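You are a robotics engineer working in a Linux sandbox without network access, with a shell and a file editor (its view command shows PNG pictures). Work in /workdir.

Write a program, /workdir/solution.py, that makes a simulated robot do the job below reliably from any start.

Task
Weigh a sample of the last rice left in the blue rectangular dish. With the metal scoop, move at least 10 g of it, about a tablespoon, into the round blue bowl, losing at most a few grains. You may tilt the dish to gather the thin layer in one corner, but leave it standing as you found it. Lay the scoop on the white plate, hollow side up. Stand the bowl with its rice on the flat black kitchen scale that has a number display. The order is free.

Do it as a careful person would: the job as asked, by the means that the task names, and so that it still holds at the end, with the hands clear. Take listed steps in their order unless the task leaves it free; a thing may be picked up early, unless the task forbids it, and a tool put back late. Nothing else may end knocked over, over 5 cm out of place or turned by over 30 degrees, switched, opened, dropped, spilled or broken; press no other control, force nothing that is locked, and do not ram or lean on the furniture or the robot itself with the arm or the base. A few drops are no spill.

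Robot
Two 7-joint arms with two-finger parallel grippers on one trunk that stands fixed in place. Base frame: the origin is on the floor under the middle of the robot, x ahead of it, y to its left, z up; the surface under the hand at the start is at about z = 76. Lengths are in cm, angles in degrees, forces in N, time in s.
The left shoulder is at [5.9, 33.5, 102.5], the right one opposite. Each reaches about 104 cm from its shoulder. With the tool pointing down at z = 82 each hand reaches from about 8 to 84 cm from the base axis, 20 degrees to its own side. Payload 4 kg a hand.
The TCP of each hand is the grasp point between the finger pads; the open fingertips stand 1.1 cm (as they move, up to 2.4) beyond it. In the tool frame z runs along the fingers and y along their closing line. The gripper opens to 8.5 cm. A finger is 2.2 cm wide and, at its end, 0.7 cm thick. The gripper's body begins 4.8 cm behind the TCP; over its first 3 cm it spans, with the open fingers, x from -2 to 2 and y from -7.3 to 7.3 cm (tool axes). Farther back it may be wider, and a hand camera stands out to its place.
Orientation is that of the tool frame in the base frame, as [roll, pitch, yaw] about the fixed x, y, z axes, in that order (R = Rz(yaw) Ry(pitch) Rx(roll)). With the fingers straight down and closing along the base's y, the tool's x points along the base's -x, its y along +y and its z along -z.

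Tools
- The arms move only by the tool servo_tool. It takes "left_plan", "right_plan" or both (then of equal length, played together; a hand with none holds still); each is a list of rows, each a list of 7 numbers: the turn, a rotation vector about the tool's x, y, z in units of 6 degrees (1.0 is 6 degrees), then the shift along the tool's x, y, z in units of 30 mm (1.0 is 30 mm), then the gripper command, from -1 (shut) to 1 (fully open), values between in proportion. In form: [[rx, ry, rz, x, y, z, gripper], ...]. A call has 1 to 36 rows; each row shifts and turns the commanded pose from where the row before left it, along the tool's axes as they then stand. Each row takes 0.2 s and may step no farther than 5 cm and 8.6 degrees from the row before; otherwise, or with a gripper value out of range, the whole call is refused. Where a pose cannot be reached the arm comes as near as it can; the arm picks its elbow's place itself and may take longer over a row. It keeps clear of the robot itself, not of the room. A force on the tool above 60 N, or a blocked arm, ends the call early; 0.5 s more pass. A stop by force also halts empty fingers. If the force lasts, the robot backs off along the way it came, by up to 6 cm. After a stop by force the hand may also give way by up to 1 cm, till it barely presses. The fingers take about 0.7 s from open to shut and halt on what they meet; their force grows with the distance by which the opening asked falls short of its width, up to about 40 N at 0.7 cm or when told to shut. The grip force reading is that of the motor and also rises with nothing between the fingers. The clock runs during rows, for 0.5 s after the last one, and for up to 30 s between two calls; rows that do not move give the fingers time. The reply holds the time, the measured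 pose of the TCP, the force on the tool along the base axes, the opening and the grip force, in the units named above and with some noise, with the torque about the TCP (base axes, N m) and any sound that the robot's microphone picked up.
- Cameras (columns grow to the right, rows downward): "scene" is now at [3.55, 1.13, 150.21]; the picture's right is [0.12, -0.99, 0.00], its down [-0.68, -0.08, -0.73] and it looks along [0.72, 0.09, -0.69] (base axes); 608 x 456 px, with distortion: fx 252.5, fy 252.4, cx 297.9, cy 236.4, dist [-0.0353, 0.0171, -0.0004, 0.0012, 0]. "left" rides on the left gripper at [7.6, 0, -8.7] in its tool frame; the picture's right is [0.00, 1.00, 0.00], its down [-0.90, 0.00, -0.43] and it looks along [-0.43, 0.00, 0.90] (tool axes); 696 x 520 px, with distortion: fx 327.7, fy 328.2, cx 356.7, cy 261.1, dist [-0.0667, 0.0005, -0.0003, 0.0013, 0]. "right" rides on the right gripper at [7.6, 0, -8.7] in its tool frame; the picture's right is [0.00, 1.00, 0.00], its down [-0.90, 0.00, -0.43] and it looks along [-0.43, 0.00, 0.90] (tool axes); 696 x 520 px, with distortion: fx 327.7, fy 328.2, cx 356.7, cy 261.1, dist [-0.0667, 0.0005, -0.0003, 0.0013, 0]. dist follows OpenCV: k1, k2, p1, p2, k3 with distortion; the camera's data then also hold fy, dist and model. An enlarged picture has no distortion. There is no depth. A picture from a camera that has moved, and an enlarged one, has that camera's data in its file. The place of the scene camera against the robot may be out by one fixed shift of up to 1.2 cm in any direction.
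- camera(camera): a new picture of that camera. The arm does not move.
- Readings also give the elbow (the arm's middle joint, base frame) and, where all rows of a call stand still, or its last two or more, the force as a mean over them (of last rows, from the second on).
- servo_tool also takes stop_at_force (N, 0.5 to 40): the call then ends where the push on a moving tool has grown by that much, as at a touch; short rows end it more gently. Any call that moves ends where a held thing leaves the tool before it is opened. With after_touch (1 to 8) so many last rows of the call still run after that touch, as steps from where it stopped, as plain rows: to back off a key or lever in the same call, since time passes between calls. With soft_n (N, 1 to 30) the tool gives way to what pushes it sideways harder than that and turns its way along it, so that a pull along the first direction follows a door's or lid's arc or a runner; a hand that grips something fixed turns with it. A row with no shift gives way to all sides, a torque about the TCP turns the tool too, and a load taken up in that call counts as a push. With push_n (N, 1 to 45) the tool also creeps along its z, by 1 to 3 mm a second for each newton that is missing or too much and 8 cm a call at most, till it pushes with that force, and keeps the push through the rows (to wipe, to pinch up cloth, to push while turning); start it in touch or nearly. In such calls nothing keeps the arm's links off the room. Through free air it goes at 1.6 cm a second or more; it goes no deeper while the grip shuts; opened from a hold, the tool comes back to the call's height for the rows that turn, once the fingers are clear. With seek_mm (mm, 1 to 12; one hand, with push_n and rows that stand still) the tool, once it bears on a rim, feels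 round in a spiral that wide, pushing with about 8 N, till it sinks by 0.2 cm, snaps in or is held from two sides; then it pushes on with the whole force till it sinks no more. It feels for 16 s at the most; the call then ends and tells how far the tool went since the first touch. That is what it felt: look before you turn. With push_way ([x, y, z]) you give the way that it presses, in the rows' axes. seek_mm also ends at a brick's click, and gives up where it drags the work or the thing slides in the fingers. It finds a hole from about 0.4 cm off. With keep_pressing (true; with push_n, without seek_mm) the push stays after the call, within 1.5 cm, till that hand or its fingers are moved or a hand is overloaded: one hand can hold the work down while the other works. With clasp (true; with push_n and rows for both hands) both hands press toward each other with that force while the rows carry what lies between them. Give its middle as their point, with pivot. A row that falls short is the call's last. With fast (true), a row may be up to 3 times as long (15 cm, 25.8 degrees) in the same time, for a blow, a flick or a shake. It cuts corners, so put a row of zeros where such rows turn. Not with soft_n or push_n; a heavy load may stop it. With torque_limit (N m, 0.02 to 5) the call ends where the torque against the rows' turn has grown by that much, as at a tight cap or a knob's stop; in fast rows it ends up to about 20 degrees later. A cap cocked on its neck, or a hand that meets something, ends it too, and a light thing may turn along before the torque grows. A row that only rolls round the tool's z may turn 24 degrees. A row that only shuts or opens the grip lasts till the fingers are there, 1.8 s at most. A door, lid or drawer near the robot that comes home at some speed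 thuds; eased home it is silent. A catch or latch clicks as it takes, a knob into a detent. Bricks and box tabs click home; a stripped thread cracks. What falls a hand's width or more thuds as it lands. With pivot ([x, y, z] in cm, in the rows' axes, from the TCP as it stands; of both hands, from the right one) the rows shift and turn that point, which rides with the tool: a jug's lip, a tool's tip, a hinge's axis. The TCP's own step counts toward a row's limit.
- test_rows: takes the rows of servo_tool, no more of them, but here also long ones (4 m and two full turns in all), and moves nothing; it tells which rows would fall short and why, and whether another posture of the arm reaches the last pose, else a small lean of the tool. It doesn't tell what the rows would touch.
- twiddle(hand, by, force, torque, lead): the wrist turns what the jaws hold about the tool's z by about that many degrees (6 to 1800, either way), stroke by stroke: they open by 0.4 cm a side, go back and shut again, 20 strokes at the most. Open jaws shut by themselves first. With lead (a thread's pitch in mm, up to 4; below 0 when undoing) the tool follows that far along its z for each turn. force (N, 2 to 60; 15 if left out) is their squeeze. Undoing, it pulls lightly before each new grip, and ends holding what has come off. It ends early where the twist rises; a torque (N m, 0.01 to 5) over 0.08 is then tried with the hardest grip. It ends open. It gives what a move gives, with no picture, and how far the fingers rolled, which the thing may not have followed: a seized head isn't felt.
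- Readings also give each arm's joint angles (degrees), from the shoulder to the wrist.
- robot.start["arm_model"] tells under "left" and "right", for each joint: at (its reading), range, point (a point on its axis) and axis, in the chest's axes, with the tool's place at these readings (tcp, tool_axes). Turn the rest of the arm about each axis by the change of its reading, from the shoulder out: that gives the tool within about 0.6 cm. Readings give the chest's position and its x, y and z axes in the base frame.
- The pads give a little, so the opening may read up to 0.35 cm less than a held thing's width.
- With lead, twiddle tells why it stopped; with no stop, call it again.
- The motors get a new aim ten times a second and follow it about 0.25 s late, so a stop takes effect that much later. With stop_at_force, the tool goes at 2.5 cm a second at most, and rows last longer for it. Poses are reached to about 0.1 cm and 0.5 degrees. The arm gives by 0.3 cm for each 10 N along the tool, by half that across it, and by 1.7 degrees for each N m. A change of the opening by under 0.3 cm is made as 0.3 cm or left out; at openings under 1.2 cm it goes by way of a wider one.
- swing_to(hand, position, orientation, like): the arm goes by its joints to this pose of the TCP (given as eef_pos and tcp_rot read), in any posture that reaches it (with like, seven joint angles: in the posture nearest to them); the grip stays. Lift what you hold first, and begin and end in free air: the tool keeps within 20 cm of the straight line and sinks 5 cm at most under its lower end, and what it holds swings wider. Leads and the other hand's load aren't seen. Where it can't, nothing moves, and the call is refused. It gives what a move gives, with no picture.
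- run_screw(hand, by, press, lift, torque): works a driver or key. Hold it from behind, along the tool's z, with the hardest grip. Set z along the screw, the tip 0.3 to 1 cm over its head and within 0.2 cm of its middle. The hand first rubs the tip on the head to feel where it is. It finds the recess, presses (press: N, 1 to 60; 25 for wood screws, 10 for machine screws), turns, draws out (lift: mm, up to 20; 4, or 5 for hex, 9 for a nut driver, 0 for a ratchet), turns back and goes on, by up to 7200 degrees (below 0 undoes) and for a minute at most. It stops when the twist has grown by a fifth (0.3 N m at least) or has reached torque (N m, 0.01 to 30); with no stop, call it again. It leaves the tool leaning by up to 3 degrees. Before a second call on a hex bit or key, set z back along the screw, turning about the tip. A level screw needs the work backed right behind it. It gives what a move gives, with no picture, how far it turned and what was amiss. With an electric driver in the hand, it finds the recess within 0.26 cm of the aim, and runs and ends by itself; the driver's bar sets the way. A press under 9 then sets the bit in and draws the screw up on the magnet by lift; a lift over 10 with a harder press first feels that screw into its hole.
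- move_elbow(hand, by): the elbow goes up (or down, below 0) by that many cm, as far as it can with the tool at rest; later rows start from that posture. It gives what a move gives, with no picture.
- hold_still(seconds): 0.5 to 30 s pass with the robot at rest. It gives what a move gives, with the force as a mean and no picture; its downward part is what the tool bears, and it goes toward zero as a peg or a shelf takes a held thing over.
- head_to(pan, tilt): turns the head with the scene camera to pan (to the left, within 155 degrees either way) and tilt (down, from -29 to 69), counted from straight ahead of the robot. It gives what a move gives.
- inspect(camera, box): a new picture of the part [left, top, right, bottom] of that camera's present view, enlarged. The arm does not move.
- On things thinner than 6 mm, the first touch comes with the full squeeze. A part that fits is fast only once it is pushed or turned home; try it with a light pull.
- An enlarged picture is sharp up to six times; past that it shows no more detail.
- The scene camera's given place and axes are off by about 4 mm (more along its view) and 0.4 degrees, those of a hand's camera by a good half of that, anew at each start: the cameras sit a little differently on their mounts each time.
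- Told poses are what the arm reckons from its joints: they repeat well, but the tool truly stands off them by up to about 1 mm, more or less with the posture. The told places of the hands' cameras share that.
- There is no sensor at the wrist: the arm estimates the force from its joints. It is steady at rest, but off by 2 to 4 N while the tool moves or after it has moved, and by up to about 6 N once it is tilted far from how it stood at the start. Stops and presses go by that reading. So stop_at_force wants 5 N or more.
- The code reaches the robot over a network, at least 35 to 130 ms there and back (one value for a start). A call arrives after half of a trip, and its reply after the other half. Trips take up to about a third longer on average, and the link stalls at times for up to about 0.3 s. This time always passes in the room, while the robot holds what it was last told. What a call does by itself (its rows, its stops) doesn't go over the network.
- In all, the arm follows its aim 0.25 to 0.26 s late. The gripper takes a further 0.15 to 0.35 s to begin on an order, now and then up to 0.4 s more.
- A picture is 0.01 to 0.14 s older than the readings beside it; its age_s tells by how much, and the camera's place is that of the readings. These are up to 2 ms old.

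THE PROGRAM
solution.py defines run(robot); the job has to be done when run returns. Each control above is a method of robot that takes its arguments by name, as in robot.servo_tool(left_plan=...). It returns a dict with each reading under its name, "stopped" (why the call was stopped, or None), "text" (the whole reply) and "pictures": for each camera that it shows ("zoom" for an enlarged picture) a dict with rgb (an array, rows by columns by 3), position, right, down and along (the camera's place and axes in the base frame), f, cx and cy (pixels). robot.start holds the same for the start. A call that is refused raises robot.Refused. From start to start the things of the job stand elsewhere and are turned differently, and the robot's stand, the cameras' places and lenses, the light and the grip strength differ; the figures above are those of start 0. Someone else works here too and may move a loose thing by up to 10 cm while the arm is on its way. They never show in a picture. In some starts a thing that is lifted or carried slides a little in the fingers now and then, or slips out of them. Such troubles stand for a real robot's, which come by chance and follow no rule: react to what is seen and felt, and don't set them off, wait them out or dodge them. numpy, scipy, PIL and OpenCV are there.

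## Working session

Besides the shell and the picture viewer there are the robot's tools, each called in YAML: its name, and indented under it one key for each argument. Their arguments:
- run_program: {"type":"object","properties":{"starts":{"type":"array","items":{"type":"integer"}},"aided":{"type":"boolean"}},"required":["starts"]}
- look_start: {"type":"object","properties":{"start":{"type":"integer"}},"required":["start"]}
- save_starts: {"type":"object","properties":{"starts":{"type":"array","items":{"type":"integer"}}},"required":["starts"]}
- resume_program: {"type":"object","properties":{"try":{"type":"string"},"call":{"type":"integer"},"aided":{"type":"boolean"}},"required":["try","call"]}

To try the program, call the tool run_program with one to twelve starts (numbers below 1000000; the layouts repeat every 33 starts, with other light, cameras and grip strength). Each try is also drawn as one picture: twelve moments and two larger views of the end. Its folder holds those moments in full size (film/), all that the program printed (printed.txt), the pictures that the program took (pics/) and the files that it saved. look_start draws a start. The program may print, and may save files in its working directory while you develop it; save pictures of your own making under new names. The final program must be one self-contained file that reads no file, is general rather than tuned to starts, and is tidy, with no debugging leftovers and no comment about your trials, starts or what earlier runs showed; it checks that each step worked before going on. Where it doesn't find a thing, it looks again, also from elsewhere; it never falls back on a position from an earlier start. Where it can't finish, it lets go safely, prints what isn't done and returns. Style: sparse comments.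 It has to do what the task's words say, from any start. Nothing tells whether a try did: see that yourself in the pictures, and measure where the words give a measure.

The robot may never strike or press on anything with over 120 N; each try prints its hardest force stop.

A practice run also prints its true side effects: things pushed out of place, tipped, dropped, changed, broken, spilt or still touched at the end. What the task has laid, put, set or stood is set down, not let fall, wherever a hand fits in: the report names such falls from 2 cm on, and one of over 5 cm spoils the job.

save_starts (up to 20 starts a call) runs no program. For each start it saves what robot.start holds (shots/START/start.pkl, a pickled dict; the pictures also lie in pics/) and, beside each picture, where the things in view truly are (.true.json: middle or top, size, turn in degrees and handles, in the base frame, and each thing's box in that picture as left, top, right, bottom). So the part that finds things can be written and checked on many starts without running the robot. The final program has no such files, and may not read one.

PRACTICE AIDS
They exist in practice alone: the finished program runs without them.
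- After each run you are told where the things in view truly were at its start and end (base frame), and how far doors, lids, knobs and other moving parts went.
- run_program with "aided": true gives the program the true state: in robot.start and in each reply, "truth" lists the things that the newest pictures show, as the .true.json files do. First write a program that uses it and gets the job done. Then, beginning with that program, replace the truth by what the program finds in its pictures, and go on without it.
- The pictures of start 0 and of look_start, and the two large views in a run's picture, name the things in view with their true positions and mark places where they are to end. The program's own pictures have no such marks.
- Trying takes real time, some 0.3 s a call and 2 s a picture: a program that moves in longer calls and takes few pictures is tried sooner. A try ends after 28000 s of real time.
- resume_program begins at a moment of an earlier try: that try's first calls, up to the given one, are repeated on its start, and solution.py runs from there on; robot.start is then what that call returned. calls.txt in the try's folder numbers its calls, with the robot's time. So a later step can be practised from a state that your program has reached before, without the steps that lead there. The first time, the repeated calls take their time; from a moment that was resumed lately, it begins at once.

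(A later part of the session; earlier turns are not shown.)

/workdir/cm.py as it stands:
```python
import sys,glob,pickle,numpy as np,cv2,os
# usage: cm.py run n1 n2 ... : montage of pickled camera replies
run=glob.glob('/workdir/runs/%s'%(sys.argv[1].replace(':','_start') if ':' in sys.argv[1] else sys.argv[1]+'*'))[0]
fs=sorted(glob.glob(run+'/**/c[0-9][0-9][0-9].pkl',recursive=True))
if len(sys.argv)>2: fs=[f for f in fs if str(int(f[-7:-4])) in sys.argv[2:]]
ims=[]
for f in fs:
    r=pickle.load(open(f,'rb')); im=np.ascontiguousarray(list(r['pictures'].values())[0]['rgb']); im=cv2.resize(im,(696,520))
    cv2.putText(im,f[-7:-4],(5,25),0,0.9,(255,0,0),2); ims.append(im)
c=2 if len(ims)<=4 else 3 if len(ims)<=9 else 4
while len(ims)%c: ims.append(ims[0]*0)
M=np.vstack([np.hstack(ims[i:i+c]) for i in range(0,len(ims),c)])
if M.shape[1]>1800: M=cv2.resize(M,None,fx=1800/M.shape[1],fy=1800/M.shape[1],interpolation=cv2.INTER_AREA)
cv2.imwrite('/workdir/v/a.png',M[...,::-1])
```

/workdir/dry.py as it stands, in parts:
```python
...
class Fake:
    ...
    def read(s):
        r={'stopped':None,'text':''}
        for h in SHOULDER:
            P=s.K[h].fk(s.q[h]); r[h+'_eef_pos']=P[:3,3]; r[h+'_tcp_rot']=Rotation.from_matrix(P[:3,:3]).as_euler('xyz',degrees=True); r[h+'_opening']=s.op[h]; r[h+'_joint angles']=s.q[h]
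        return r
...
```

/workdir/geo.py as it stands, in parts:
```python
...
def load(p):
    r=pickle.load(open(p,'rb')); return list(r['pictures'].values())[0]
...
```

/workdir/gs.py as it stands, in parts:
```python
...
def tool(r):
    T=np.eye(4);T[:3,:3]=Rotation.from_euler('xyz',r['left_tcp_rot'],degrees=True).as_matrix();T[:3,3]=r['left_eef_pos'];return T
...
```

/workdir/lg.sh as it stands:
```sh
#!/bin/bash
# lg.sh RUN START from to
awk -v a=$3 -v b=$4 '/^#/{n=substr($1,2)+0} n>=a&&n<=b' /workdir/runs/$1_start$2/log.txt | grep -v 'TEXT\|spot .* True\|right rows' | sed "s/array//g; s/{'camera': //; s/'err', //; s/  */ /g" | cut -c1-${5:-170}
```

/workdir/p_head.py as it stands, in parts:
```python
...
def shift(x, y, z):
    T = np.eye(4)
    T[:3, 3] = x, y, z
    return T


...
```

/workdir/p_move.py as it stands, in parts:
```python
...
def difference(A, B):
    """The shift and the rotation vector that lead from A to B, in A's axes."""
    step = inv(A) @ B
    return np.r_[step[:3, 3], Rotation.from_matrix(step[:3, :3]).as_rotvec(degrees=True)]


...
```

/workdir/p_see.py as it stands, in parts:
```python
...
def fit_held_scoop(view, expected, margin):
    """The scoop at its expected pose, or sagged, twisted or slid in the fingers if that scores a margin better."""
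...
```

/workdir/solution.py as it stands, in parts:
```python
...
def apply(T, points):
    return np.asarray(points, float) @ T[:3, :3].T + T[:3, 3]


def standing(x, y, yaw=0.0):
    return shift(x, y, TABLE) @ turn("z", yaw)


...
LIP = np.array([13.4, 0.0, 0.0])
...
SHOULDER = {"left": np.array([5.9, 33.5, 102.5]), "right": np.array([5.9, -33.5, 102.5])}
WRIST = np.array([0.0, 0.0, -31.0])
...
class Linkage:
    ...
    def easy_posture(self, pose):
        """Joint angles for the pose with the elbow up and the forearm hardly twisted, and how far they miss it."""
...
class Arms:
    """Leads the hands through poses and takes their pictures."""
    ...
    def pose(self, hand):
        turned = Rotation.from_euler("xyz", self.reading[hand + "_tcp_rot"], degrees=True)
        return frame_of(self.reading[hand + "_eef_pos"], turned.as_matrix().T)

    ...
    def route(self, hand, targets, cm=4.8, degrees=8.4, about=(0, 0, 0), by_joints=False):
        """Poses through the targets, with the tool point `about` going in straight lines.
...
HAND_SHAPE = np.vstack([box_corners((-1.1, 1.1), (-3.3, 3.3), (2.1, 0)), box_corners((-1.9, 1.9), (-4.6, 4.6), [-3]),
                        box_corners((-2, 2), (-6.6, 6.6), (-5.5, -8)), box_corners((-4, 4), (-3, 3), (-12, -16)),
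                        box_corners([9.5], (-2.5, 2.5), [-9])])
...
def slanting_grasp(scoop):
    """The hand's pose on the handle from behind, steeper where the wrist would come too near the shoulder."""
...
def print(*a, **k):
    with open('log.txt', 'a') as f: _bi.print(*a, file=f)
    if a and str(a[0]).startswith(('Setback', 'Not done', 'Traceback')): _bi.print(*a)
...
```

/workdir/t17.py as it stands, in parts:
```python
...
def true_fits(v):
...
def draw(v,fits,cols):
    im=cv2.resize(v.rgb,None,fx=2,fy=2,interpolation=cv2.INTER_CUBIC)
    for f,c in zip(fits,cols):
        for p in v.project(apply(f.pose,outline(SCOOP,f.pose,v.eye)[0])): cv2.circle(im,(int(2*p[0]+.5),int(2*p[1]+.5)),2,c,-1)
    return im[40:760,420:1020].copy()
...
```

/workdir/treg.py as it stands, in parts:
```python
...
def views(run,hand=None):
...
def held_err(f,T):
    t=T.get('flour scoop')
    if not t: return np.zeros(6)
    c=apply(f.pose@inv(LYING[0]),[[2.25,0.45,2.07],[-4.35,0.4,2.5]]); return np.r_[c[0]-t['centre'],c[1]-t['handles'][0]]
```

```bash
cd /workdir; bash lg.sh 027 202 22 105 200; echo; bash lg.sh 028 228 1 20 200; python3 gs.py 27
```

```text
#22 look_past_scoop 'left'}
 held 0.87 [0.43 0.29 0.02] [-0.9 -0.3 -1.3] lip [80.42 16.83 75.73] (([-0.09, -0.06, -0.09]), ([-0.08, 0.01, 0.02]), [69.4, 16.7, 78.1])
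 grain 0.3
#23 t=65.4 left rows=5 [63.65, 16.45, 91.56] F [-1.6, 0.3, -4.6] op 2.16 17.7 [57, 37, 44, 120, 2, -16, -34] 
#24 look_past_scoop 'left'}
 held 0.83 [-1.14 -0.22 -2.3 ] [-13.1 39.1 -5.5] lip [74.36 16.11 76.99] (([-0.06, 0.08, -0.4 ]), ([-0.11, 0.49, -0.41]), [67.3, 16.7, 86.2])
 grain 1.2
#25 t=80.3 left rows=13 [63.74, 16.01, 79.81] F [-3.0, 1.6, -0.1] op 2.11 18.3 [60, 65, 42, 124, -13, -45, -40] 
#26 t=81.6 regrip/set_fingers left rows=1 [63.74, 16.02, 79.81] F [-2.6, 1.5, -0.2] op 3.43 0.0 [60, 65, 42, 124, -13, -45, -40] 
#27 t=82.8 left rows=3 [63.99, 16.75, 78.65] F [-0.8, 0.2, 0.2] op 3.43 0.0 [51, 57, 37, 121, 0, -36, -40] 
#28 t=84.2 shut_on_handle/set_fingers left rows=1 [64.0, 16.74, 78.67] F [-0.9, -0.2, 0.6] op 2.05 18.4 [51, 57, 37, 121, 0, -36, -40] 
#29 look_past_scoop 'left'}
 held 0.88 [ 0.28 0.21 -0.04] [-10.9 -0. -0.6] lip [80.7 16.49 75.72] (([ 0.09, -0.1 , -0.07]), ([0. , 0.01, 0.07]), [69.5, 16.9, 78.1])
 grain 0.7
#30 t=86.6 left rows=5 [64.3, 16.73, 91.68] F [-1.0, 1.3, -2.9] op 2.05 18.5 [55, 37, 43, 120, 5, -17, -35] 
#31 look_past_scoop 'left'}
 held 0.90 [-0.23 0.03 -0.8 ] [-1.4 14.1 0.2] lip [79.69 16.54 84.16] (([ 0.08, -0.05, -0.19]), ([ 0.02, 0.14, -0.16]), [69.4, 16.9, 89.3])
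 grain 0.8
#32 t=92.8 left rows=13 [64.02, 16.65, 79.27] F [-1.6, 1.2, -1.2] op 2.05 18.1 [57, 66, 41, 125, -10, -50, -42] 
#33 t=94.1 regrip/set_fingers left rows=1 [64.01, 16.68, 79.22] F [-1.5, 1.0, -0.9] op 3.37 0.1 [57, 65, 41, 125, -10, -50, -42] 
#34 t=95.3 left rows=3 [64.16, 16.97, 78.65] F [-0.3, -0.2, -0.6] op 3.37 0.1 [51, 58, 38, 121, 1, -37, -42] 
#35 t=96.7 shut_on_handle/set_fingers left rows=1 [64.15, 16.95, 78.65] F [-0.3, -0.6, -0.4] op 2.05 19.1 [51, 58, 38, 121, 1, -37, -42] 
#36 look_past_scoop 'left'}
 held 0.89 [-0.06 0.21 0.02] [-8.7 0.3 0.9] lip [80.61 16.62 75.65] (([ 0.02, -0.03, -0.12]), ([-0.07, 0.04, 0.08]), [69.5, 17.1, 78.1])
 grain 0.7
#37 t=99.1 left rows=5 [64.41, 16.91, 91.65] F [-2.0, 1.5, -3.0] op 2.05 19.0 [55, 37, 43, 120, 8, -18, -37] 
#38 look_past_scoop 'left'}
 held 0.86 [-0.22 0.13 -0.75] [ 3. 10.3 0.7] lip [79.92 16.6 85.13] (([-0.07, -0.07, -0.27]), ([-0.14, 0.14, -0.2 ]), [69.5, 17.1, 89.7])
 grain 1.1
#39 t=104.0 left rows=18 [68.35, 9.08, 98.16] F [0.8, 1.4, -2.1] op 2.0 18.7 [-6, 54, -31, 49, -13, 74, 93] 
#40 look_past_scoop 'left'}
 held 0.97 [-0.01 -0.02 0.05] [-0.9 0.7 -0.1] lip [67. -4.3 88.01] (([ 0.09, -0.01, -0.08]), ([ 0.25, -0. , -0.08]), [68.1, 4.7, 94.9])
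 grain 0.4
 find dish 0.88 seen 0.65 [67.56 -4.34] 81 (([0.46, 0.06]), 82.0, 0)
#41 t=105.6 left rows=3 [68.44, 8.74, 92.41] F [0.4, 0.1, -1.1] op 2.0 18.7 [3, 54, -22, 50, -2, 71, 87] 
#42 t=110.7 left rows=22 [67.53, 3.25, 86.46] F [0.4, 0.1, -3.8] op 2.0 19.0 [-12, 70, -42, 59, -18, 57, 107] 
#43 t=112.5 left rows=6 [67.88, 4.13, 93.96] F [-0.6, 0.5, -3.4] op 2.0 18.7 [-12, 64, -43, 56, -19, 64, 102] 
#44 look_past_scoop 'left'}
 held 0.81 [-0. -0.02 0.03] [ 0.6 0.3 -0.1] lip [ 65.94 -11.66 88.1 ] (([ 0.06, -0.12, -0.09]), ([ 0.21, -0.02, -0.08]), [67.4, -1.0, 92.1])
 grain 8.4
#45 t=116.9 left rows=16 [55.61, -21.39, 93.95] F [-0.7, 0.9, -3.0] op 2.0 18.6 [19, 51, -49, 96, -54, -34, 83] 
#46 look_past_scoop 'left'}
 held 0.84 [ 0.04 0.02 -0.03] [ 0.3 0.1 -0.2] lip [ 66.14 -33.26 88.12] (([ 0.11, -0.08, -0.16]), ([ 0.18, 0.09, -0.05]), [59.1, -25.1, 92.2])
 grain 8.5
#47 watch_bowl/enlarge 'right', 'box': [209, 41, 526, 278]}
 find bowl 0.90 seen 0.70 [ 66.05 -31.83] 0 (([ 0.05, -0.13]), 9.0, 0)
#48 t=123.3 left rows=23 [61.22, -28.42, 96.13] F [-0.4, 0.2, -2.0] op 2.0 18.2 [31, 58, -44, 52, -127, -44, -17] 
#49 t=126.9 left rows=9 [56.14, -23.31, 94.82] F [-1.2, 0.8, -2.1] op 2.0 18.1 [77, 53, 46, 104, -161, 44, -38] 
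#50 look_past_scoop 'left'}
 held 0.95 [-0.11 -0.03 0.23] [ 1.9 0.1 -0.1] lip [ 66.12 -33.03 85.57] (([ 0.08, -0.14, 0.07]), ([-0.16, -0.05, -0.06]), [59.1, -26.4, 91.7])
 grain 0.0
#51 t=131.2 left rows=4 [61.45, -28.52, 103.82] F [-0.8, 1.8, -3.0] op 1.96 18.9 [35, 55, -43, 42, -134, -54, -12] 
#52 t=139.0 left rows=30 [68.65, 14.01, 96.95] F [0.4, 0.6, -1.9] op 1.87 19.4 [17, 60, 56, 52, 94, -105, -59] 
#53 watch_bowl/enlarge 'right', 'box': [207, 40, 525, 278]}
 find bowl 1.00 seen 1.00 [ 65.96 -31.67] 0 (([-0.04, 0.03]), 9.0, 0)
 grain 39.6
#54 t=146.8 left rows=34 [58.04, 5.7, 100.63] F [0.6, 1.5, -1.5] op 1.87 19.1 [-17, 62, -101, 92, -99, -76, 175] 
Setback: a pose was out of reach.
#55 t=147.7 regroup/set_fingers left rows=1 [58.06, 5.69, 100.56] F [0.1, 1.3, -1.1] op 1.87 19.7 [-18, 62, -101, 92, -98, -76, 175] 
#56 t=150.1 swing_to right [-19.9, 23.4, -10.6, 67.4, -6.3, 83.0, 122.6]
#58 t=156.9 left rows=22 [66.26, 9.74, 97.93] F [1.2, 0.2, -0.7] op 1.85 19.4 [-15, 57, -51, 55, 3, 71, 83] 
#59 look_past_scoop 'left'}
 held 0.74 [ 0.48 0.16 -1.92] [ 1.7 -21.4 0.6] lip [64.74 -5.72 91.76] (([ 0.05, -0.83, 0.14]), ([ 0.35, 0.18, -2.49]), [66.1, 6.0, 94.5])
 grain 12.8
 find dish 0.60 seen 0.27 [67.39 -4.39] 83 (([0.29, 0.01]), 82.0, 0)
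 spot dish False 
#60 t=160.3 left rows=6 [41.26, 6.41, 109.49] F [0.0, 1.2, -2.0] op 1.67 19.7 [-11, 8, -47, 94, -2, 60, 47] 
#61 look_past_scoop 'left'}
 held 0.82 [-0.43 -0.09 1.4 ] [ 2.1 28.5 -0.6] lip [44.45 -0.09 94.47] (([-0.01, 0.02, -0.16]), ([ 0.05, -0.01, -0.02]), [42.4, 4.7, 104.7])
 grain 0.2
 find dish 1.00 seen 1.00 [67.28 -4.45] 82 (([ 0.18, -0.05]), 82.0, 0)
#62 t=163.2 left rows=7 [66.15, 9.11, 98.57] F [-0.7, 1.2, -2.5] op 1.67 19.7 [-15, 59, -49, 53, -5, 73, 86] 
#63 look_past_scoop 'left'}
 held 0.88 [-0.02 -0.01 -0.07] [-0.3 -0.8 0.3] lip [64.72 -3.93 88.41] (([ 0.03, -0.06, -0.23]), ([ 0.12, 0.03, -0.09]), [65.9, 5.3, 95.2])
 grain 0.1
#64 t=165.9 left rows=3 [67.46, 2.95, 98.59] F [0.7, 0.5, -2.2] op 1.67 19.4 [-10, 61, -49, 51, -5, 68, 87] 
#65 look_past_scoop 'left'}
 held 0.93 [-0.03 -0.02 -0.03] [ 0.2 -0.3 0.1] lip [ 66.34 -10.48 88.9 ] (([ 0.04, 0.05, -0.17]), ([ 0.06, 0.06, -0.15]), [67.3, -1.1, 95.3])
 grain 0.0
 find dish 0.58 seen 0.26 [67.44 -4.23] 82 (([0.34, 0.17]), 82.0, 0)
 spot dish False 
#66 t=168.2 left rows=1 [67.52, 2.67, 98.63] F [0.8, 0.6, -1.6] op 1.67 19.9 [-9, 61, -49, 50, -5, 69, 86] 
#67 t=174.8 left rows=16 [67.66, 2.78, 83.86] F [-0.5, 2.2, 3.6] op 1.67 20.4 [-11, 72, -49, 57, -2, 56, 95] 
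#68 t=176.9 regrip/set_fingers left rows=1 [67.65, 2.79, 83.86] F [0.3, 1.2, -0.1] op 3.41 0.0 [-11, 72, -49, 57, -2, 56, 95] 
#69 t=178.2 left rows=3 [67.8, 3.49, 82.46] F [0.9, 1.4, -0.3] op 3.41 0.0 [-5, 69, -42, 54, 0, 60, 86] 
#70 t=179.4 shut_on_handle/set_fingers left rows=1 [67.81, 3.45, 82.43] F [0.5, 1.1, 0.1] op 1.91 19.7 [-5, 69, -42, 54, 0, 59, 86] 
#71 look_past_scoop 'left'}
 held 0.85 [-0.25 0.2 -0.12] [ 2.7 -1.4 -0.5] lip [ 65.97 -11.7 76.48] (([ 0.14, -0.01, -0.08]), ([ 0.2 , -0.01, 0. ]), [67.3, -1.4, 81.1])
 grain 0.8
#72 t=181.7 left rows=5 [68.08, 3.55, 95.42] F [0.9, 0.5, -3.0] op 1.91 19.6 [-4, 61, -43, 45, -1, 73, 80] 
#73 look_past_scoop 'left'}
 held 0.87 [ 0.06 -0.04 -0.01] [0.4 0.3 0.4] lip [ 66.36 -11.67 89.5 ] (([ 0.13, -0.07, -0.07]), ([ 0.12, -0.06, 0.01]), [67.6, -1.3, 94.1])
 grain 0.4
#74 t=184.2 left rows=2 [66.21, 9.62, 97.22] F [1.2, 0.0, -1.4] op 1.91 19.0 [-3, 55, -37, 45, 4, 81, 75] 
#75 look_past_scoop 'left'}
 held 0.94 [ 0.01 0.02 -0.04] [-0.6 -0.2 -0.1] lip [64.51 -3.94 88.06] (([ 0.07, -0.05, -0.19]), ([ 0.14, -0.1 , -0.09]), [65.8, 5.2, 94.9])
 grain 0.6
 find dish 0.79 seen 0.49 [67.36 -4.34] 83 (([0.26, 0.06]), 82.0, 0)
#76 t=186.9 left rows=3 [66.17, 9.31, 91.7] F [0.2, 0.1, -1.7] op 1.91 19.4 [7, 55, -28, 47, 14, 80, 68] 
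#77 t=192.1 left rows=23 [65.28, 3.35, 85.76] F [-0.2, 0.9, -3.1] op 1.91 19.6 [-9, 67, -46, 59, 0, 59, 84] 
#78 t=193.8 left rows=5 [65.55, 4.12, 93.19] F [0.5, 0.6, -4.3] op 1.87 19.5 [-9, 61, -46, 54, -1, 68, 81] 
#79 look_past_scoop 'left'}
 held 0.81 [-0.27 0.11 -0.12] [-0.8 6.2 -0.5] lip [ 63.64 -10.54 86.45] (([ 0.15, 0. , -0.03]), ([ 0.35, -0.1 , 0.15]), [65.1, -0.5, 91.5])
 grain 7.3
#80 t=198.1 left rows=15 [57.46, -20.24, 93.38] F [-0.8, 1.0, -2.0] op 1.87 19.5 [28, 43, -20, 88, -18, 4, 35] 
#81 look_past_scoop 'left'}
 held 0.92 [ 0.05 -0.07 -0.11] [-0.6 -0.4 0.3] lip [ 66.01 -33.1 88.19] (([ 0.08, -0.08, -0.09]), ([ 0.16, 0.06, -0.04]), [60.2, -24.0, 92.1])
 grain 6.8
#82 watch_bowl/enlarge 'right', 'box': [208, 38, 526, 276]}
 find bowl 0.90 seen 0.70 [ 66.04 -31.81] 0 (([ 0.04, -0.11]), 9.0, 0)
#83 t=204.5 left rows=23 [62.45, -27.96, 95.49] F [-0.1, 0.5, -2.7] op 1.87 20.4 [54, 51, 24, 64, -59, 30, -122] 
#84 t=208.3 left rows=9 [58.85, -22.16, 95.03] F [-0.7, 0.9, -3.6] op 1.87 19.7 [4, 71, -61, 100, 2, -40, -119] 
#85 look_past_scoop 'left'}
 held 0.90 [-0. -0.02 -0.02] [ 0.7 -0.1 0.3] lip [ 66.22 -33.27 85.69] (([ 0.06, -0.11, 0.1 ]), ([-0.11, -0.05, 0.03]), [60.8, -25.4, 91.9])
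 grain 0.0
#86 t=211.0 left rows=4 [62.48, -28.01, 103.56] F [-0.9, 2.0, -2.7] op 1.87 19.7 [47, 46, 8, 56, -28, 33, -146] 
#87 t=217.0 left rows=26 [68.44, 13.76, 96.28] F [-0.2, 1.6, -2.0] op 1.87 19.7 [-13, 62, -53, 43, 9, 82, 79] 
#88 watch_bowl/enlarge 'right', 'box': [207, 39, 526, 277]}
 find bowl 1.00 seen 1.00 [ 65.96 -31.66] 0 (([-0.04, 0.04]), 9.0, 0)
 grain 50.1
#89 t=220.3 left rows=12 [67.07, 39.21, 89.61] F [-1.0, 0.7, -1.6] op 1.87 18.8 [-58, 57, -59, 116, -12, -18, 52] 
#90 look_past_scoop 'left'}
 held 0.96 [-0.01 -0.01 -0.04] [ 1.1 0.2 -0.1] lip [82.7 36. 86.48] (([ 0.07, -0.09, -0.19]), ([ 0.08, 0.04, -0.09]), [71.8, 38.5, 89.0])
 grain 0.6
 find plate 0.65 seen 0.32 [73.97 37.93] 0 (([-0.13, 0.13]), 92.0, 0)
#91 t=222.0 left rows=4 [67.12, 39.3, 81.75] F [-1.5, 0.6, -2.1] op 1.87 19.9 [-58, 70, -57, 115, -5, -25, 56] 
#92 t=223.6 left rows=5 [67.04, 39.46, 79.68] F [-2.1, 1.6, -0.9] op 1.87 19.5 [-58, 73, -56, 115, -3, -26, 56] 
#93 t=225.1 put_scoop_down/set_fingers left rows=1 [67.04, 39.47, 79.64] F [-2.2, 1.7, -1.1] op 4.88 0.0 [-58, 73, -56, 115, -3, -26, 56] 
#94 t=226.9 left rows=5 [67.17, 39.32, 91.7] F [-1.1, 1.0, -1.2] op 4.88 0.2 [-59, 54, -59, 115, -12, -15, 49] 
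#95 t=230.2 left rows=13 [55.44, 43.52, 110.69] F [0.1, 0.6, -0.6] op 4.88 0.1 [-60, 21, -58, 83, 8, 63, 89] 
#96 view_from_above 'left'}
 find scoop 0.95 seen 1.00 [72.41 38.42] -4 (([ 0.61, -0.38]), 171.0, 4)
 find scoop 0.94 seen 1.00 [72.24 38.3 ] -4 (([ 0.44, -0.5 ]), 171.0, 4)
 find scoop 0.83 seen 1.00 [71.2 38.15] -3 (([-0.6 , -0.65]), 171.0, 4)
 find scoop 0.80 seen 1.00 [68.06 38.6 ] -7 (([-3.74, -0.2 ]), 171.0, 4)
 find scoop 0.75 seen 1.00 [71.05 38.48] -9 (([-0.75, -0.32]), 171.0, 4)
 find scoop 0.89 seen 1.00 [70.01 38.11] -8 (([-1.79, -0.69]), 171.0, 4)
 find plate 0.94 seen 0.78 [74.25 37.89] 0 (([0.15, 0.09]), 92.0, 0)
#98 view_from_above 'right'}
 find bowl 1.00 seen 1.00 [ 66.09 -31.7 ] 0 (([ 0.09, -0. ]), 9.0, 0)
 find scale 0.87 seen 0.70 [ 74.93 -51.14] -0 (([ 0.13, -0.14]), -90.0, 0)
 find sandwich press handle 0.88 seen 0.85 [ 76.31 -16.42] -1 
#100 take_bowl 'right'}
 find bowl 0.58 seen 0.83 [ 66.98 -31.9 ] 0 (([ 0.98, -0.2 ]), 9.0, 0)
 spot bowl False 
#103 view_from_above 'right'}
 find bowl 1.00 seen 1.00 [ 66.07 -31.66] 0 (([0.07, 0.04]), 9.0, 0)
#105 take_bowl 'right'}
 find bowl 0.61 seen 0.85 [ 66.67 -31.64] 0 (([0.67, 0.06]), 9.0, 0)
 spot bowl False 

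#1 t=74.4 left rows=1 [51.29, 18.68, 109.66] F [-0.1, 0.8, 2.9] op 4.83 0.1 [-8, 7, -19, 96, -14, 55, 79] 
#2 view_from_above 'left'}
 find scoop 0.32 seen 0.34 [84.55 -0.51] -177 (([20.55, -8.11]), 90.0, 20)
#3 t=79.7 approach_scoop left rows=7 [64.5, 12.47, 87.86] F [-1.4, 0.8, 1.9] op 4.83 0.0 [-11, 53, -25, 73, -23, 56, 100] 
#4 approach_scoop 'left'}
 find scoop 0.10 seen 0.91 [55.24 2.35] -102 (([-8.76, -5.25]), 90.0, 20)
#5 t=84.6 left rows=4 [64.02, 12.61, 84.35] F [-1.0, 1.3, 3.8] op 4.83 0.1 [-12, 56, -25, 74, -23, 52, 102] stopped in row 4 (left hand): the force on the tool changed by as much as was asked; the com
#6 t=85.4 left rows=1 [63.98, 12.6, 84.67] F [0.2, -0.3, 0.5] op 4.83 0.0 [-12, 55, -25, 74, -23, 53, 102] 
#7 t=87.3 shut_on_handle/set_fingers left rows=1 [64.0, 12.59, 84.62] F [0.7, 0.1, 0.4] op 1.77 39.2 [-12, 55, -25, 74, -23, 52, 102] 
#8 look_past_scoop 'left'}
 held 0.84 [-0.01 0.15 0.4 ] [-8.2 3.7 -0.4] lip [64.12 -2.62 76.46] (([-0.01, -0.1 , 0.07]), ([ 0.09, -0.07, 0.21]), [64.2, 7.6, 81.5])
 grain 10.9
#9 t=90.1 left rows=5 [63.68, 10.11, 84.0] F [-0.8, 2.9, 4.2] op 1.77 38.5 [-11, 58, -27, 74, -25, 52, 102] 
#10 t=91.3 regrip/set_fingers left rows=1 [63.58, 10.1, 83.8] F [-1.1, 0.8, 2.6] op 3.45 0.1 [-12, 58, -27, 74, -25, 52, 102] 
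#11 t=93.1 left rows=2 [63.74, 9.88, 82.7] F [-0.7, -1.1, 1.9] op 3.45 0.2 [-9, 57, -25, 76, -23, 48, 101] 
#12 t=94.3 shut_on_handle/set_fingers left rows=1 [63.75, 9.89, 82.69] F [-0.8, -0.9, 1.6] op 1.89 38.4 [-9, 57, -25, 76, -23, 48, 101] 
#13 look_past_scoop 'left'}
 held 0.84 [-0.23 0.11 0.08] [2.1 0.7 0.1] lip [63.99 -5.27 76.46] (([-0.04, -0.13, 0.02]), ([ 0. , -0.11, 0.17]), [64.0, 5.2, 81.1])
 grain 10.9
#14 t=96.6 left rows=5 [63.96, 9.93, 95.73] F [-1.5, 2.1, -0.8] op 1.89 38.2 [-8, 46, -25, 69, -22, 62, 91] 
#15 look_past_scoop 'left'}
 held 0.94 [-0.01 0.01 -0.03] [-0.6 -0. -0. ] lip [64.21 -5.18 89.44] (([ 0. , -0.14, 0.01]), ([ 0.05, -0.13, 0.08]), [64.2, 5.3, 94.1])
 grain 12.0
#16 t=100.7 left rows=10 [61.67, -8.89, 93.38] F [0.1, 1.3, -0.9] op 1.83 38.2 [6, 50, -27, 73, -29, 42, 81] 
#17 look_past_scoop 'left'}
 held 0.85 [-0.16 -0.04 -0.18] [-1.6 1.3 0.5] lip [ 63.25 -24.19 88.24] (([ 0. , -0.03, -0.1 ]), ([ 0.04, -0.02, 0.02]), [62.3, -13.5, 92.1])
 grain 12.0
#18 watch_bowl/enlarge 'right', 'box': [207, 39, 525, 276]}
 find bowl 0.91 seen 0.72 [ 62.64 -23.16] 0 (([-0.26, -0.26]), 88.0, 0)
#19 t=106.9 left rows=23 [61.71, -18.38, 95.67] F [-1.2, 0.1, -0.7] op 1.89 38.3 [30, 50, 6, 64, -61, 53, -82] 
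#20 t=109.3 left rows=9 [61.24, -11.2, 95.05] F [-0.2, -1.6, 0.9] op 1.89 39.1 [6, 58, -13, 84, -91, 62, -31] 
19.7 027_start202   #70  dish op 1.91 1.91  x -2.82 depth -0.05 ang 54 | dx 0.01 dd -0.01 sag 0 
38.4 028_start228   #12  dish op 1.89 1.89  x -2.75 depth 0.24 ang 55 | dx -0.02 dd -0.05 sag 1 
39.2 028_start228   #7   dish op 1.77 1.77  x -3.53 depth 1.35 ang 58 | dx 0.03 dd 0.03 sag 1 REJ
17.8 027_start202   #21  tabl op 2.24 2.16  x -3.75 depth 0.13 ang 55 | dx -0.38 dd 1.15 sag 41 
18.4 027_start202   #28  tabl op 2.05 2.05  x -3.36 depth 0.23 ang 56 | dx -0.04 dd 0.39 sag 15 
19.1 027_start202   #35  tabl op 2.05 2.05  x -3.21 depth 0.22 ang 56 | dx -0.03 dd 0.34 sag 12 
19.3 027_start202   #8   tabl op 2.05 0.00  x -3.06 depth 0.17 ang 55 | dx 0.20 dd 10.59 sag -0 
```

```bash
cd /workdir && cat t17.py treg.py; cat > t27.py <<'EOF'
import pickle,numpy as np,glob,sys,os
exec(open('solution.py').read().split('# ================================================================ DEV')[0])
np.set_printoptions(precision=1,suppress=True,linewidth=200)
d='runs/027_start202/'
class R: start=pickle.load(open(d+'start.pkl','rb'))
A=Arms(R)
for a,b in ((44,45),(51,52),(52,54),(56,58),(86,87)):
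    while not os.path.exists(d+'s%03d.pkl'%a): a-=1
    A.reading=pickle.load(open(d+'s%03d.pkl'%b,'rb')); tgt=A.pose('left'); jb=A.reading['left_joint angles']
    A.reading=pickle.load(open(d+'s%03d.pkl'%a,'rb'))
    g=inv(slanting_grasp(standing(60,20)))@standing(60,20)
    st=A.route('left',[tgt],about=apply(g,LIP),by_joints=True)
    print(a,b,np.array(A.reading['left_joint angles']),'->',A.linkage['left'].easy_posture(tgt)[0],np.array(jb),len(st))
    print('  hand low',np.array([apply(s,HAND_SHAPE)[:,2].min()-76 for s in st]))
    print('  hand x',np.array([apply(s,HAND_SHAPE)[:,0].max() for s in st]))
    print('  wrist',np.array([norm(apply(s,WRIST)-SHOULDER['left']) for s in st]))
EOF
python3 t27.py; python3 cm.py 027:202 24 59 100 105
```

```text
from treg import *
import sys
exec(open('/workdir/p_move.py').read())
def true_fits(v):
    t=v.T['flour scoop']; c=np.array(t['centre']); h=np.array(t['handles'][0])
    out=[]
    a=np.array([2.25,0.45,2.07]); b=np.array([-4.35,0.4,2.5])
    for roll in range(-180,180,10):
        T=motion([0,0,0,*swing(a-b,c-h)])@motion([0,0,0,*((a-b)/norm(a-b)*roll)])
        T[:3,3]=c-T[:3,:3]@a; P=T@LYING[0]
        if (inv(v.tool)@P)[0,2]<0.2: continue
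        out.append(refine(v,SCOOP,P,P@PINCH,[0.25,0.25,0.25,6,1.5,1.5],(9,6,4,3)))
    return best_of(out)
def draw(v,fits,cols):
    im=cv2.resize(v.rgb,None,fx=2,fy=2,interpolation=cv2.INTER_CUBIC)
    for f,c in zip(fits,cols):
        for p in v.project(apply(f.pose,outline(SCOOP,f.pose,v.eye)[0])): cv2.circle(im,(int(2*p[0]+.5),int(2*p[1]+.5)),2,c,-1)
    return im[40:760,420:1020].copy()
if __name__=='__main__':
    ims=[]
    for run,ns in (('025:216',(47,49,56,63)),('024:202',(12,18))):
        g=None; 
        for v in views(run,'left'):
            if v.who!='look_past_scoop': continue
            if g is None or v.n in ():g=None
            tf=true_fits(v)
            if g is None: g=inv(v.tool)@tf.pose; first=g
            f=fit_held_scoop(v,v.tool@g,0.13); g=inv(v.tool)@f.pose
            d=lambda f:difference(first@PINCH,inv(v.tool)@f.pose@PINCH)
            print(run,v.n,'op',v.op,'fit %.2f'%f.score,d(f),held_err(f,v.T),'| true %.2f'%tf.score,d(tf),held_err(tf,v.T))
            if v.n in ns: im=draw(v,[f,tf],[(255,0,0),(0,255,0)]); cv2.putText(im,'%s %d'%(run,v.n),(5,25),0,.9,(255,0,0),2); ims.append(im)
            if v.n>=max(ns): break
    cv2.imwrite('v/a.png',np.vstack([np.hstack(ims[:3]),np.hstack(ims[3:])])[...,::-1])
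from tsee import *
import glob,re,os
np.set_printoptions(precision=1,suppress=True,linewidth=200)
def campose(p):
    T=np.eye(4); T[:3,:3]=np.c_[p['right'],p['down'],p['along']]; T[:3,3]=p['position']; return T
def views(run,hand=None):
    d=(glob.glob('/workdir/runs/%s_*'%run) or glob.glob('/workdir/runs/%s_start%s'%tuple(run.split(':'))))[0]; st=pickle.load(open(d+'/start.pkl','rb')) if os.path.exists(d+'/start.pkl') else None
    st=st or pickle.load(open('/workdir/shots/%s/start.pkl'%d.split('start')[-1],'rb'))
    last=st; who={int(m[1]):m[2] for m in re.finditer(r'^#(\d+) (\S+) \{',open(d+('/log.txt' if os.path.exists(d+'/log.txt') else '/printed.txt')).read(),re.M)}
    for f in sorted(glob.glob(d+'/[cs][0-9][0-9][0-9].pkl'),key=lambda f:f[-7:]):
        r=pickle.load(open(f,'rb'))
        if 'left_opening' in r: last=r
        if not r.get('pictures'): continue
        h=list(r['pictures'])[0]
        if h not in('left','right') or hand and h!=hand: continue
        p=r['pictures'][h]; v=View(p); v.tool=campose(p)@inv(inv(rpose(st,h))@campose(st['pictures'][h])); v.op=last[h+'_opening']; hide_fingers(v,v.tool,v.op)
        v.n=int(f[-7:-4]); v.who=who.get(v.n,''); v.hand=h; v.T=truth(r) if r.get('truth') else {}
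        yield v
def held_err(f,T):
    t=T.get('flour scoop')
    if not t: return np.zeros(6)
    c=apply(f.pose@inv(LYING[0]),[[2.25,0.45,2.07],[-4.35,0.4,2.5]]); return np.r_[c[0]-t['centre'],c[1]-t['handles'][0]]
43 45 [-12.9  64.5 -43.   56.4 -19.2  64.2 102.2] -> [ 51.7  39.9   4.9  97.9  -0.8 -13.1   3.6] [ 19.6  51.3 -49.6  96.7 -54.7 -34.   83.5] 13
  hand low [15.5 17.3 18.9 20.1 21.1 21.5 21.5 21.2 20.4 19.4 18.2 16.9 15.5]
  hand x [75.2 74.  72.6 71.3 69.8 68.1 66.2 64.4 62.6 61.3 60.5 60.  59.7]
  wrist [64.8 64.3 63.9 63.3 62.5 61.4 60.  58.3 56.5 54.5 52.5 50.7 49.4]
51 52 [  35.    55.1  -43.3   42.3 -134.8  -54.1  -12.4] -> [-15.2  58.4 -37.1  50.6 -13.4  75.8  96.5] [  17.2   60.7   56.1   52.9   94.2 -105.3  -59.7] 31
  hand low [25.3 24.8 24.  23.  21.9 20.6 19.2 17.3 15.1 13.1 11.2  9.5  8.   6.4  5.1  4.1  3.6  3.4  3.7  4.3  5.3  6.7  8.3  9.4 10.7 12.  13.4 14.7 15.9 17.2 18.5]
  hand x [65.4 63.6 61.8 60.  58.3 56.9 55.6 54.5 53.5 52.7 52.  51.5 51.2 51.6 52.3 53.2 54.2 55.3 56.5 57.8 59.  60.3 62.  63.7 65.4 67.1 68.8 70.4 72.1 73.9 75.9]
  wrist [68.8 64.6 60.5 56.7 53.1 49.9 46.9 44.3 42.  40.1 38.4 37.1 36.  35.2 34.7 34.4 34.5 34.8 35.4 36.4 37.6 39.3 41.2 43.5 46.1 49.  52.2 55.5 59.  62.7 66.4]
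52 54 [  17.2   60.7   56.1   52.9   94.2 -105.3  -59.7] -> [ 15.9  22.9 -10.9  93.3  -4.7  36.2  53.7] [ -17.9   62.8 -101.2   92.2  -99.4  -76.6  175.5] 29
  hand low [18.5 17.1 15.9 14.6 13.5 12.4 11.1  9.5  8.1  7.   6.1  5.4  5.   4.9  5.1  5.6  6.3  7.3  8.6 10.1 11.9 13.1 14.4 15.7 17.  18.3 19.5 20.5 21.4]
  hand x [75.9 74.4 72.9 71.3 69.7 68.  67.  65.9 64.8 63.6 62.4 61.2 60.  58.9 57.8 56.8 56.  55.3 54.7 54.5 54.4 54.6 55.  55.7 56.5 57.6 58.9 60.4 62.3]
  wrist [66.4 62.2 57.8 53.6 49.5 45.6 42.1 38.8 36.  33.6 31.6 30.2 29.1 28.5 28.1 28.  28.1 28.3 28.7 29.3 30.2 31.3 32.8 34.7 37.1 40.  43.3 47.  51.2]
56 58 [ -18.    62.7 -101.1   92.7  -98.9  -76.3  175.1] -> [-10.1  53.3 -34.4  55.4 -12.8  72.5  92. ] [-15.2  57.7 -51.5  55.1   3.   71.7  83.6] 23
  hand low [21.3 19.7 18.1 16.5 14.9 13.5 12.1 10.9  9.8  8.8  7.8  7.1  6.9  7.   7.6  8.6 10.  11.1 12.4 14.  15.7 17.5 19.4]
  hand x [62.3 60.7 59.6 58.7 58.  57.7 57.6 57.8 58.3 59.  59.9 60.9 61.9 63.  64.1 65.1 66.5 68.  69.3 70.5 71.6 72.6 73.5]
  wrist [50.9 45.7 40.8 36.3 32.5 29.6 27.7 27.  27.3 28.5 30.3 32.6 35.  37.6 40.2 42.9 45.7 48.6 51.6 54.7 58.  61.5 65.1]
86 87 [  47.6   46.     8.9   56.9  -28.2   33.8 -146.2] -> [ -8.4  57.9 -29.8  44.2 -11.3  82.3  88.9] [-13.9  62.9 -53.   43.7   9.6  82.1  79.7] 27
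  hand low [25.1 24.9 24.6 24.3 24.  23.6 23.2 22.9 22.5 22.2 21.9 21.6 21.3 20.9 20.6 20.2 19.8 19.5 19.2 18.9 18.6 18.4 18.1 18.  17.9 17.8 17.8]
  hand x [66.6 66.1 65.4 64.8 64.5 64.  63.4 62.8 63.  63.5 63.9 64.2 64.5 64.7 64.9 65.7 66.5 67.2 67.9 68.6 69.2 69.7 70.2 71.7 73.1 74.4 75.9]
  wrist [65.3 65.4 65.5 65.3 65.  64.6 64.  63.3 62.6 61.8 61.1 60.3 59.7 59.1 58.7 58.4 58.4 58.5 58.9 59.5 60.3 61.3 62.5 63.8 65.2 66.7 68.2]
```

View /workdir/v/a.png

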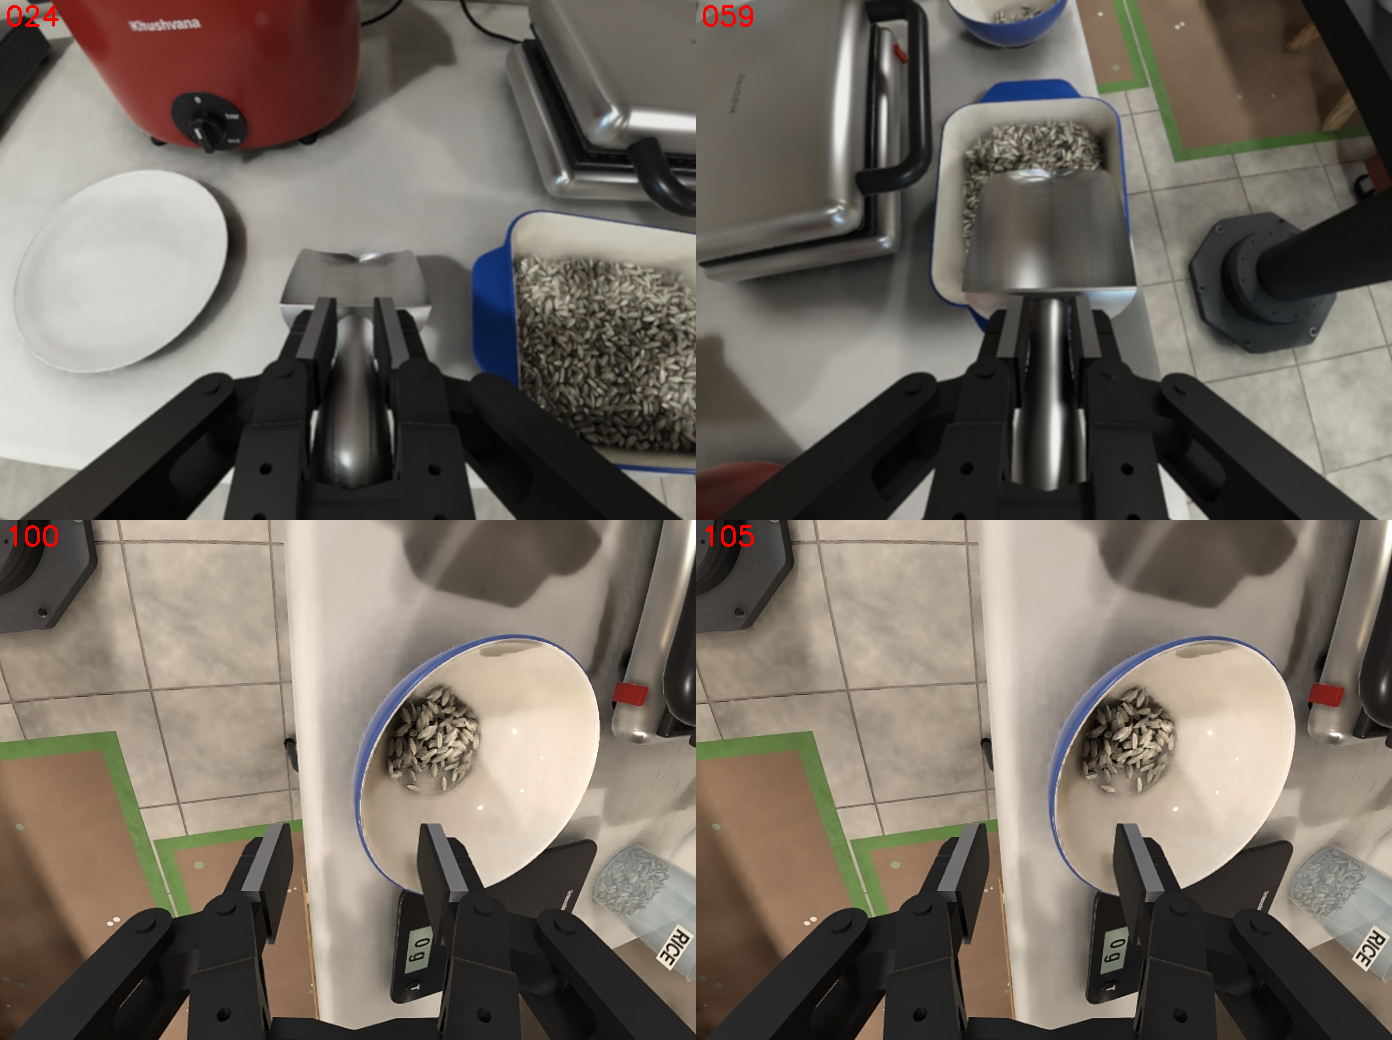

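```bash
cd /workdir && cat t18.py; cat > t28.py <<'EOF'
from t17 import *
ims=[]
for run,ns in (('027:202',(59,)),('026:228',(12,)),('026:231',(22,29)),('026:232',(47,)),('026:227',(12,))):
    g=None
    for v in views(run,'left'):
        if v.who!='look_past_scoop': continue
        tf=true_fits(v)
        if v.n in ns:
            f=fit_held_scoop(v,v.tool@g,0.13)
            d=lambda f:difference(g@shift(-5.2,0,2.35),inv(v.tool)@f.pose@shift(-5.2,0,2.35))
            print(run,v.n,'op',v.op,'fit %.2f'%f.score,d(f),held_err(f,v.T),'| true %.2f'%tf.score,d(tf),held_err(tf,v.T))
            im=draw(v,[f,tf],[(255,0,0),(0,255,0)]); cv2.putText(im,'%s %d'%(run,v.n),(5,25),0,.9,(255,0,0),2); ims.append(im)
        g=inv(v.tool)@tf.pose
        if v.n>=max(ns): break
cv2.imwrite('v/a.png',np.vstack([np.hstack(ims[:3]),np.hstack(ims[3:])])[...,::-1])
EOF
python3 t28.py
```

```text
from t17 import *
import multiprocessing as mp, time
cv2.setNumThreads(1)
def load_run(d):
    run='%s:%s'%(d[5:8],d.split('start')[-1]); L=open(d+'/log.txt').read()
    fresh={int(m[1])+1 for m in re.finditer(r'^#(\d+) \S+ shut_on_handle',L,re.M)}
    ref=pickle.load(open(d+'/ref.pkl','rb')) if os.path.exists(d+'/ref.pkl') else {}
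    out=[]
    for v in views(run,'left'):
        if v.who!='look_past_scoop' or 'flour scoop' not in v.T: continue
        if v.n not in ref: ref[v.n]=tuple(true_fits(v))
        v.ref=Fit(*ref[v.n]); v.fresh=v.n in fresh; out.append(v)
    pickle.dump(ref,open(d+'/ref.pkl','wb'))
    return run,out
def job(d):
    run,vs=load_run(d); res=[]
    for name,fn in VARIANTS.items():
        g=None
        for v in vs:
            if v.fresh or g is None: g=first=inv(v.tool)@v.ref.pose
            t0=time.process_time(); f=fn(v,v.tool@g,0 if v.fresh else 0.13)
            if f.score>=0.6: g=inv(v.tool)@f.pose
            e=norm(apply(v.tool@g,LIP)-apply(v.ref.pose,LIP))
            res.append((name,run,v.n,e,f.score,v.ref.score,time.process_time()-t0,difference(first@PINCH,inv(v.tool)@v.ref.pose@PINCH),v.op))
    return res
VARIANTS={'now':fit_held_scoop}
if len(sys.argv)>1: exec(open(sys.argv[1]).read())
if __name__=='__main__':
    ds=[d for d in sorted(glob.glob('runs/02[0-9]_*')) if os.path.exists(d+'/log.txt') and os.path.exists(d+'/start.pkl') and d!='runs/021_start111']
    with mp.Pool() as p: R=sum(p.map(job,ds,1),[])
    pickle.dump(R,open('t18.pkl','wb'))
    for name in VARIANTS:
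        r=[x for x in R if x[0]==name]; e=np.array([x[3] for x in r])
        print(name,len(r),'>0.4',(e>0.4).sum(),'>0.8',(e>0.8).sum(),'>2',(e>2).sum(),'unseen',sum(x[4]<0.6 for x in r),'time mean %.2f max %.2f'%(np.mean([x[6] for x in r]),max(x[6] for x in r)))
        print('   ',' '.join('%s#%d:%.1f(%.2f/%.2f)'%(x[1],x[2],x[3],x[4],x[5]) for x in r if x[3]>0.8))
027:202 59 op 1.85 fit 0.72 [-0.4 -0.1 -0.3 -1.6  4.1  1. ] [ 0.1  0.  -0.2  0.3  0.1 -0.2] | true 0.70 [-0.4 -0.2 -0.1 -2.8  5.2  2. ] [ 0.1 -0.  -0.1  0.1  0.  -0. ]
026:228 12 op 1.83 fit 0.75 [-0.2 -0.1 -0.2 -7.6 13.8  5.2] [ 0.  -0.1 -0.1  0.1  0.1 -0.3] | true 0.74 [-0.3 -0.1  0.1 -9.  15.3  5.2] [-0.  -0.   0.1  0.1  0.1  0. ]
026:231 22 op 1.92 fit 0.75 [-0.3 -0.2 -0.4 -5.9 -6.3 -0.7] [ 0.6  0.7 -0.8  0.3  0.   0.1] | true 0.73 [-0.3  0.1  0.2  8.4  5.4 -0.6] [ 0.1  0.2 -0.2  0.   0.3 -0.2]
026:231 29 op 1.92 fit 0.85 [-0.   0.   0.   0.6  0.1 -0.2] [-0.2 -0.   0.3 -0.1 -0.   0.5] | true 0.74 [ 0.   0.  -0.1  0.7 -0.4 -0.2] [-0.2 -0.   0.2 -0.1 -0.   0.4]
026:232 47 op 1.89 fit 0.81 [ 0.3  0.3 -1.2 -5.9 -6.1 -1.8] [-0.2 -0.4 -0.5 -0.7 -1.1  0.3] | true 0.76 [-0.3 -0.2  0.1 -4.8  3.9  1.8] [-0.1  0.1 -0.1 -0.   0.1 -0.1]
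026:227 12 op 2.04 fit 0.81 [-0.1  0.1 -0.3  3.  15.2  1.8] [ 0.  -0.  -0.2  0.2 -0.  -0.2] | true 0.79 [-0.2  0.1 -0.2  2.6 15.4  2.1] [ 0.   0.  -0.1  0.2  0.  -0.1]
```

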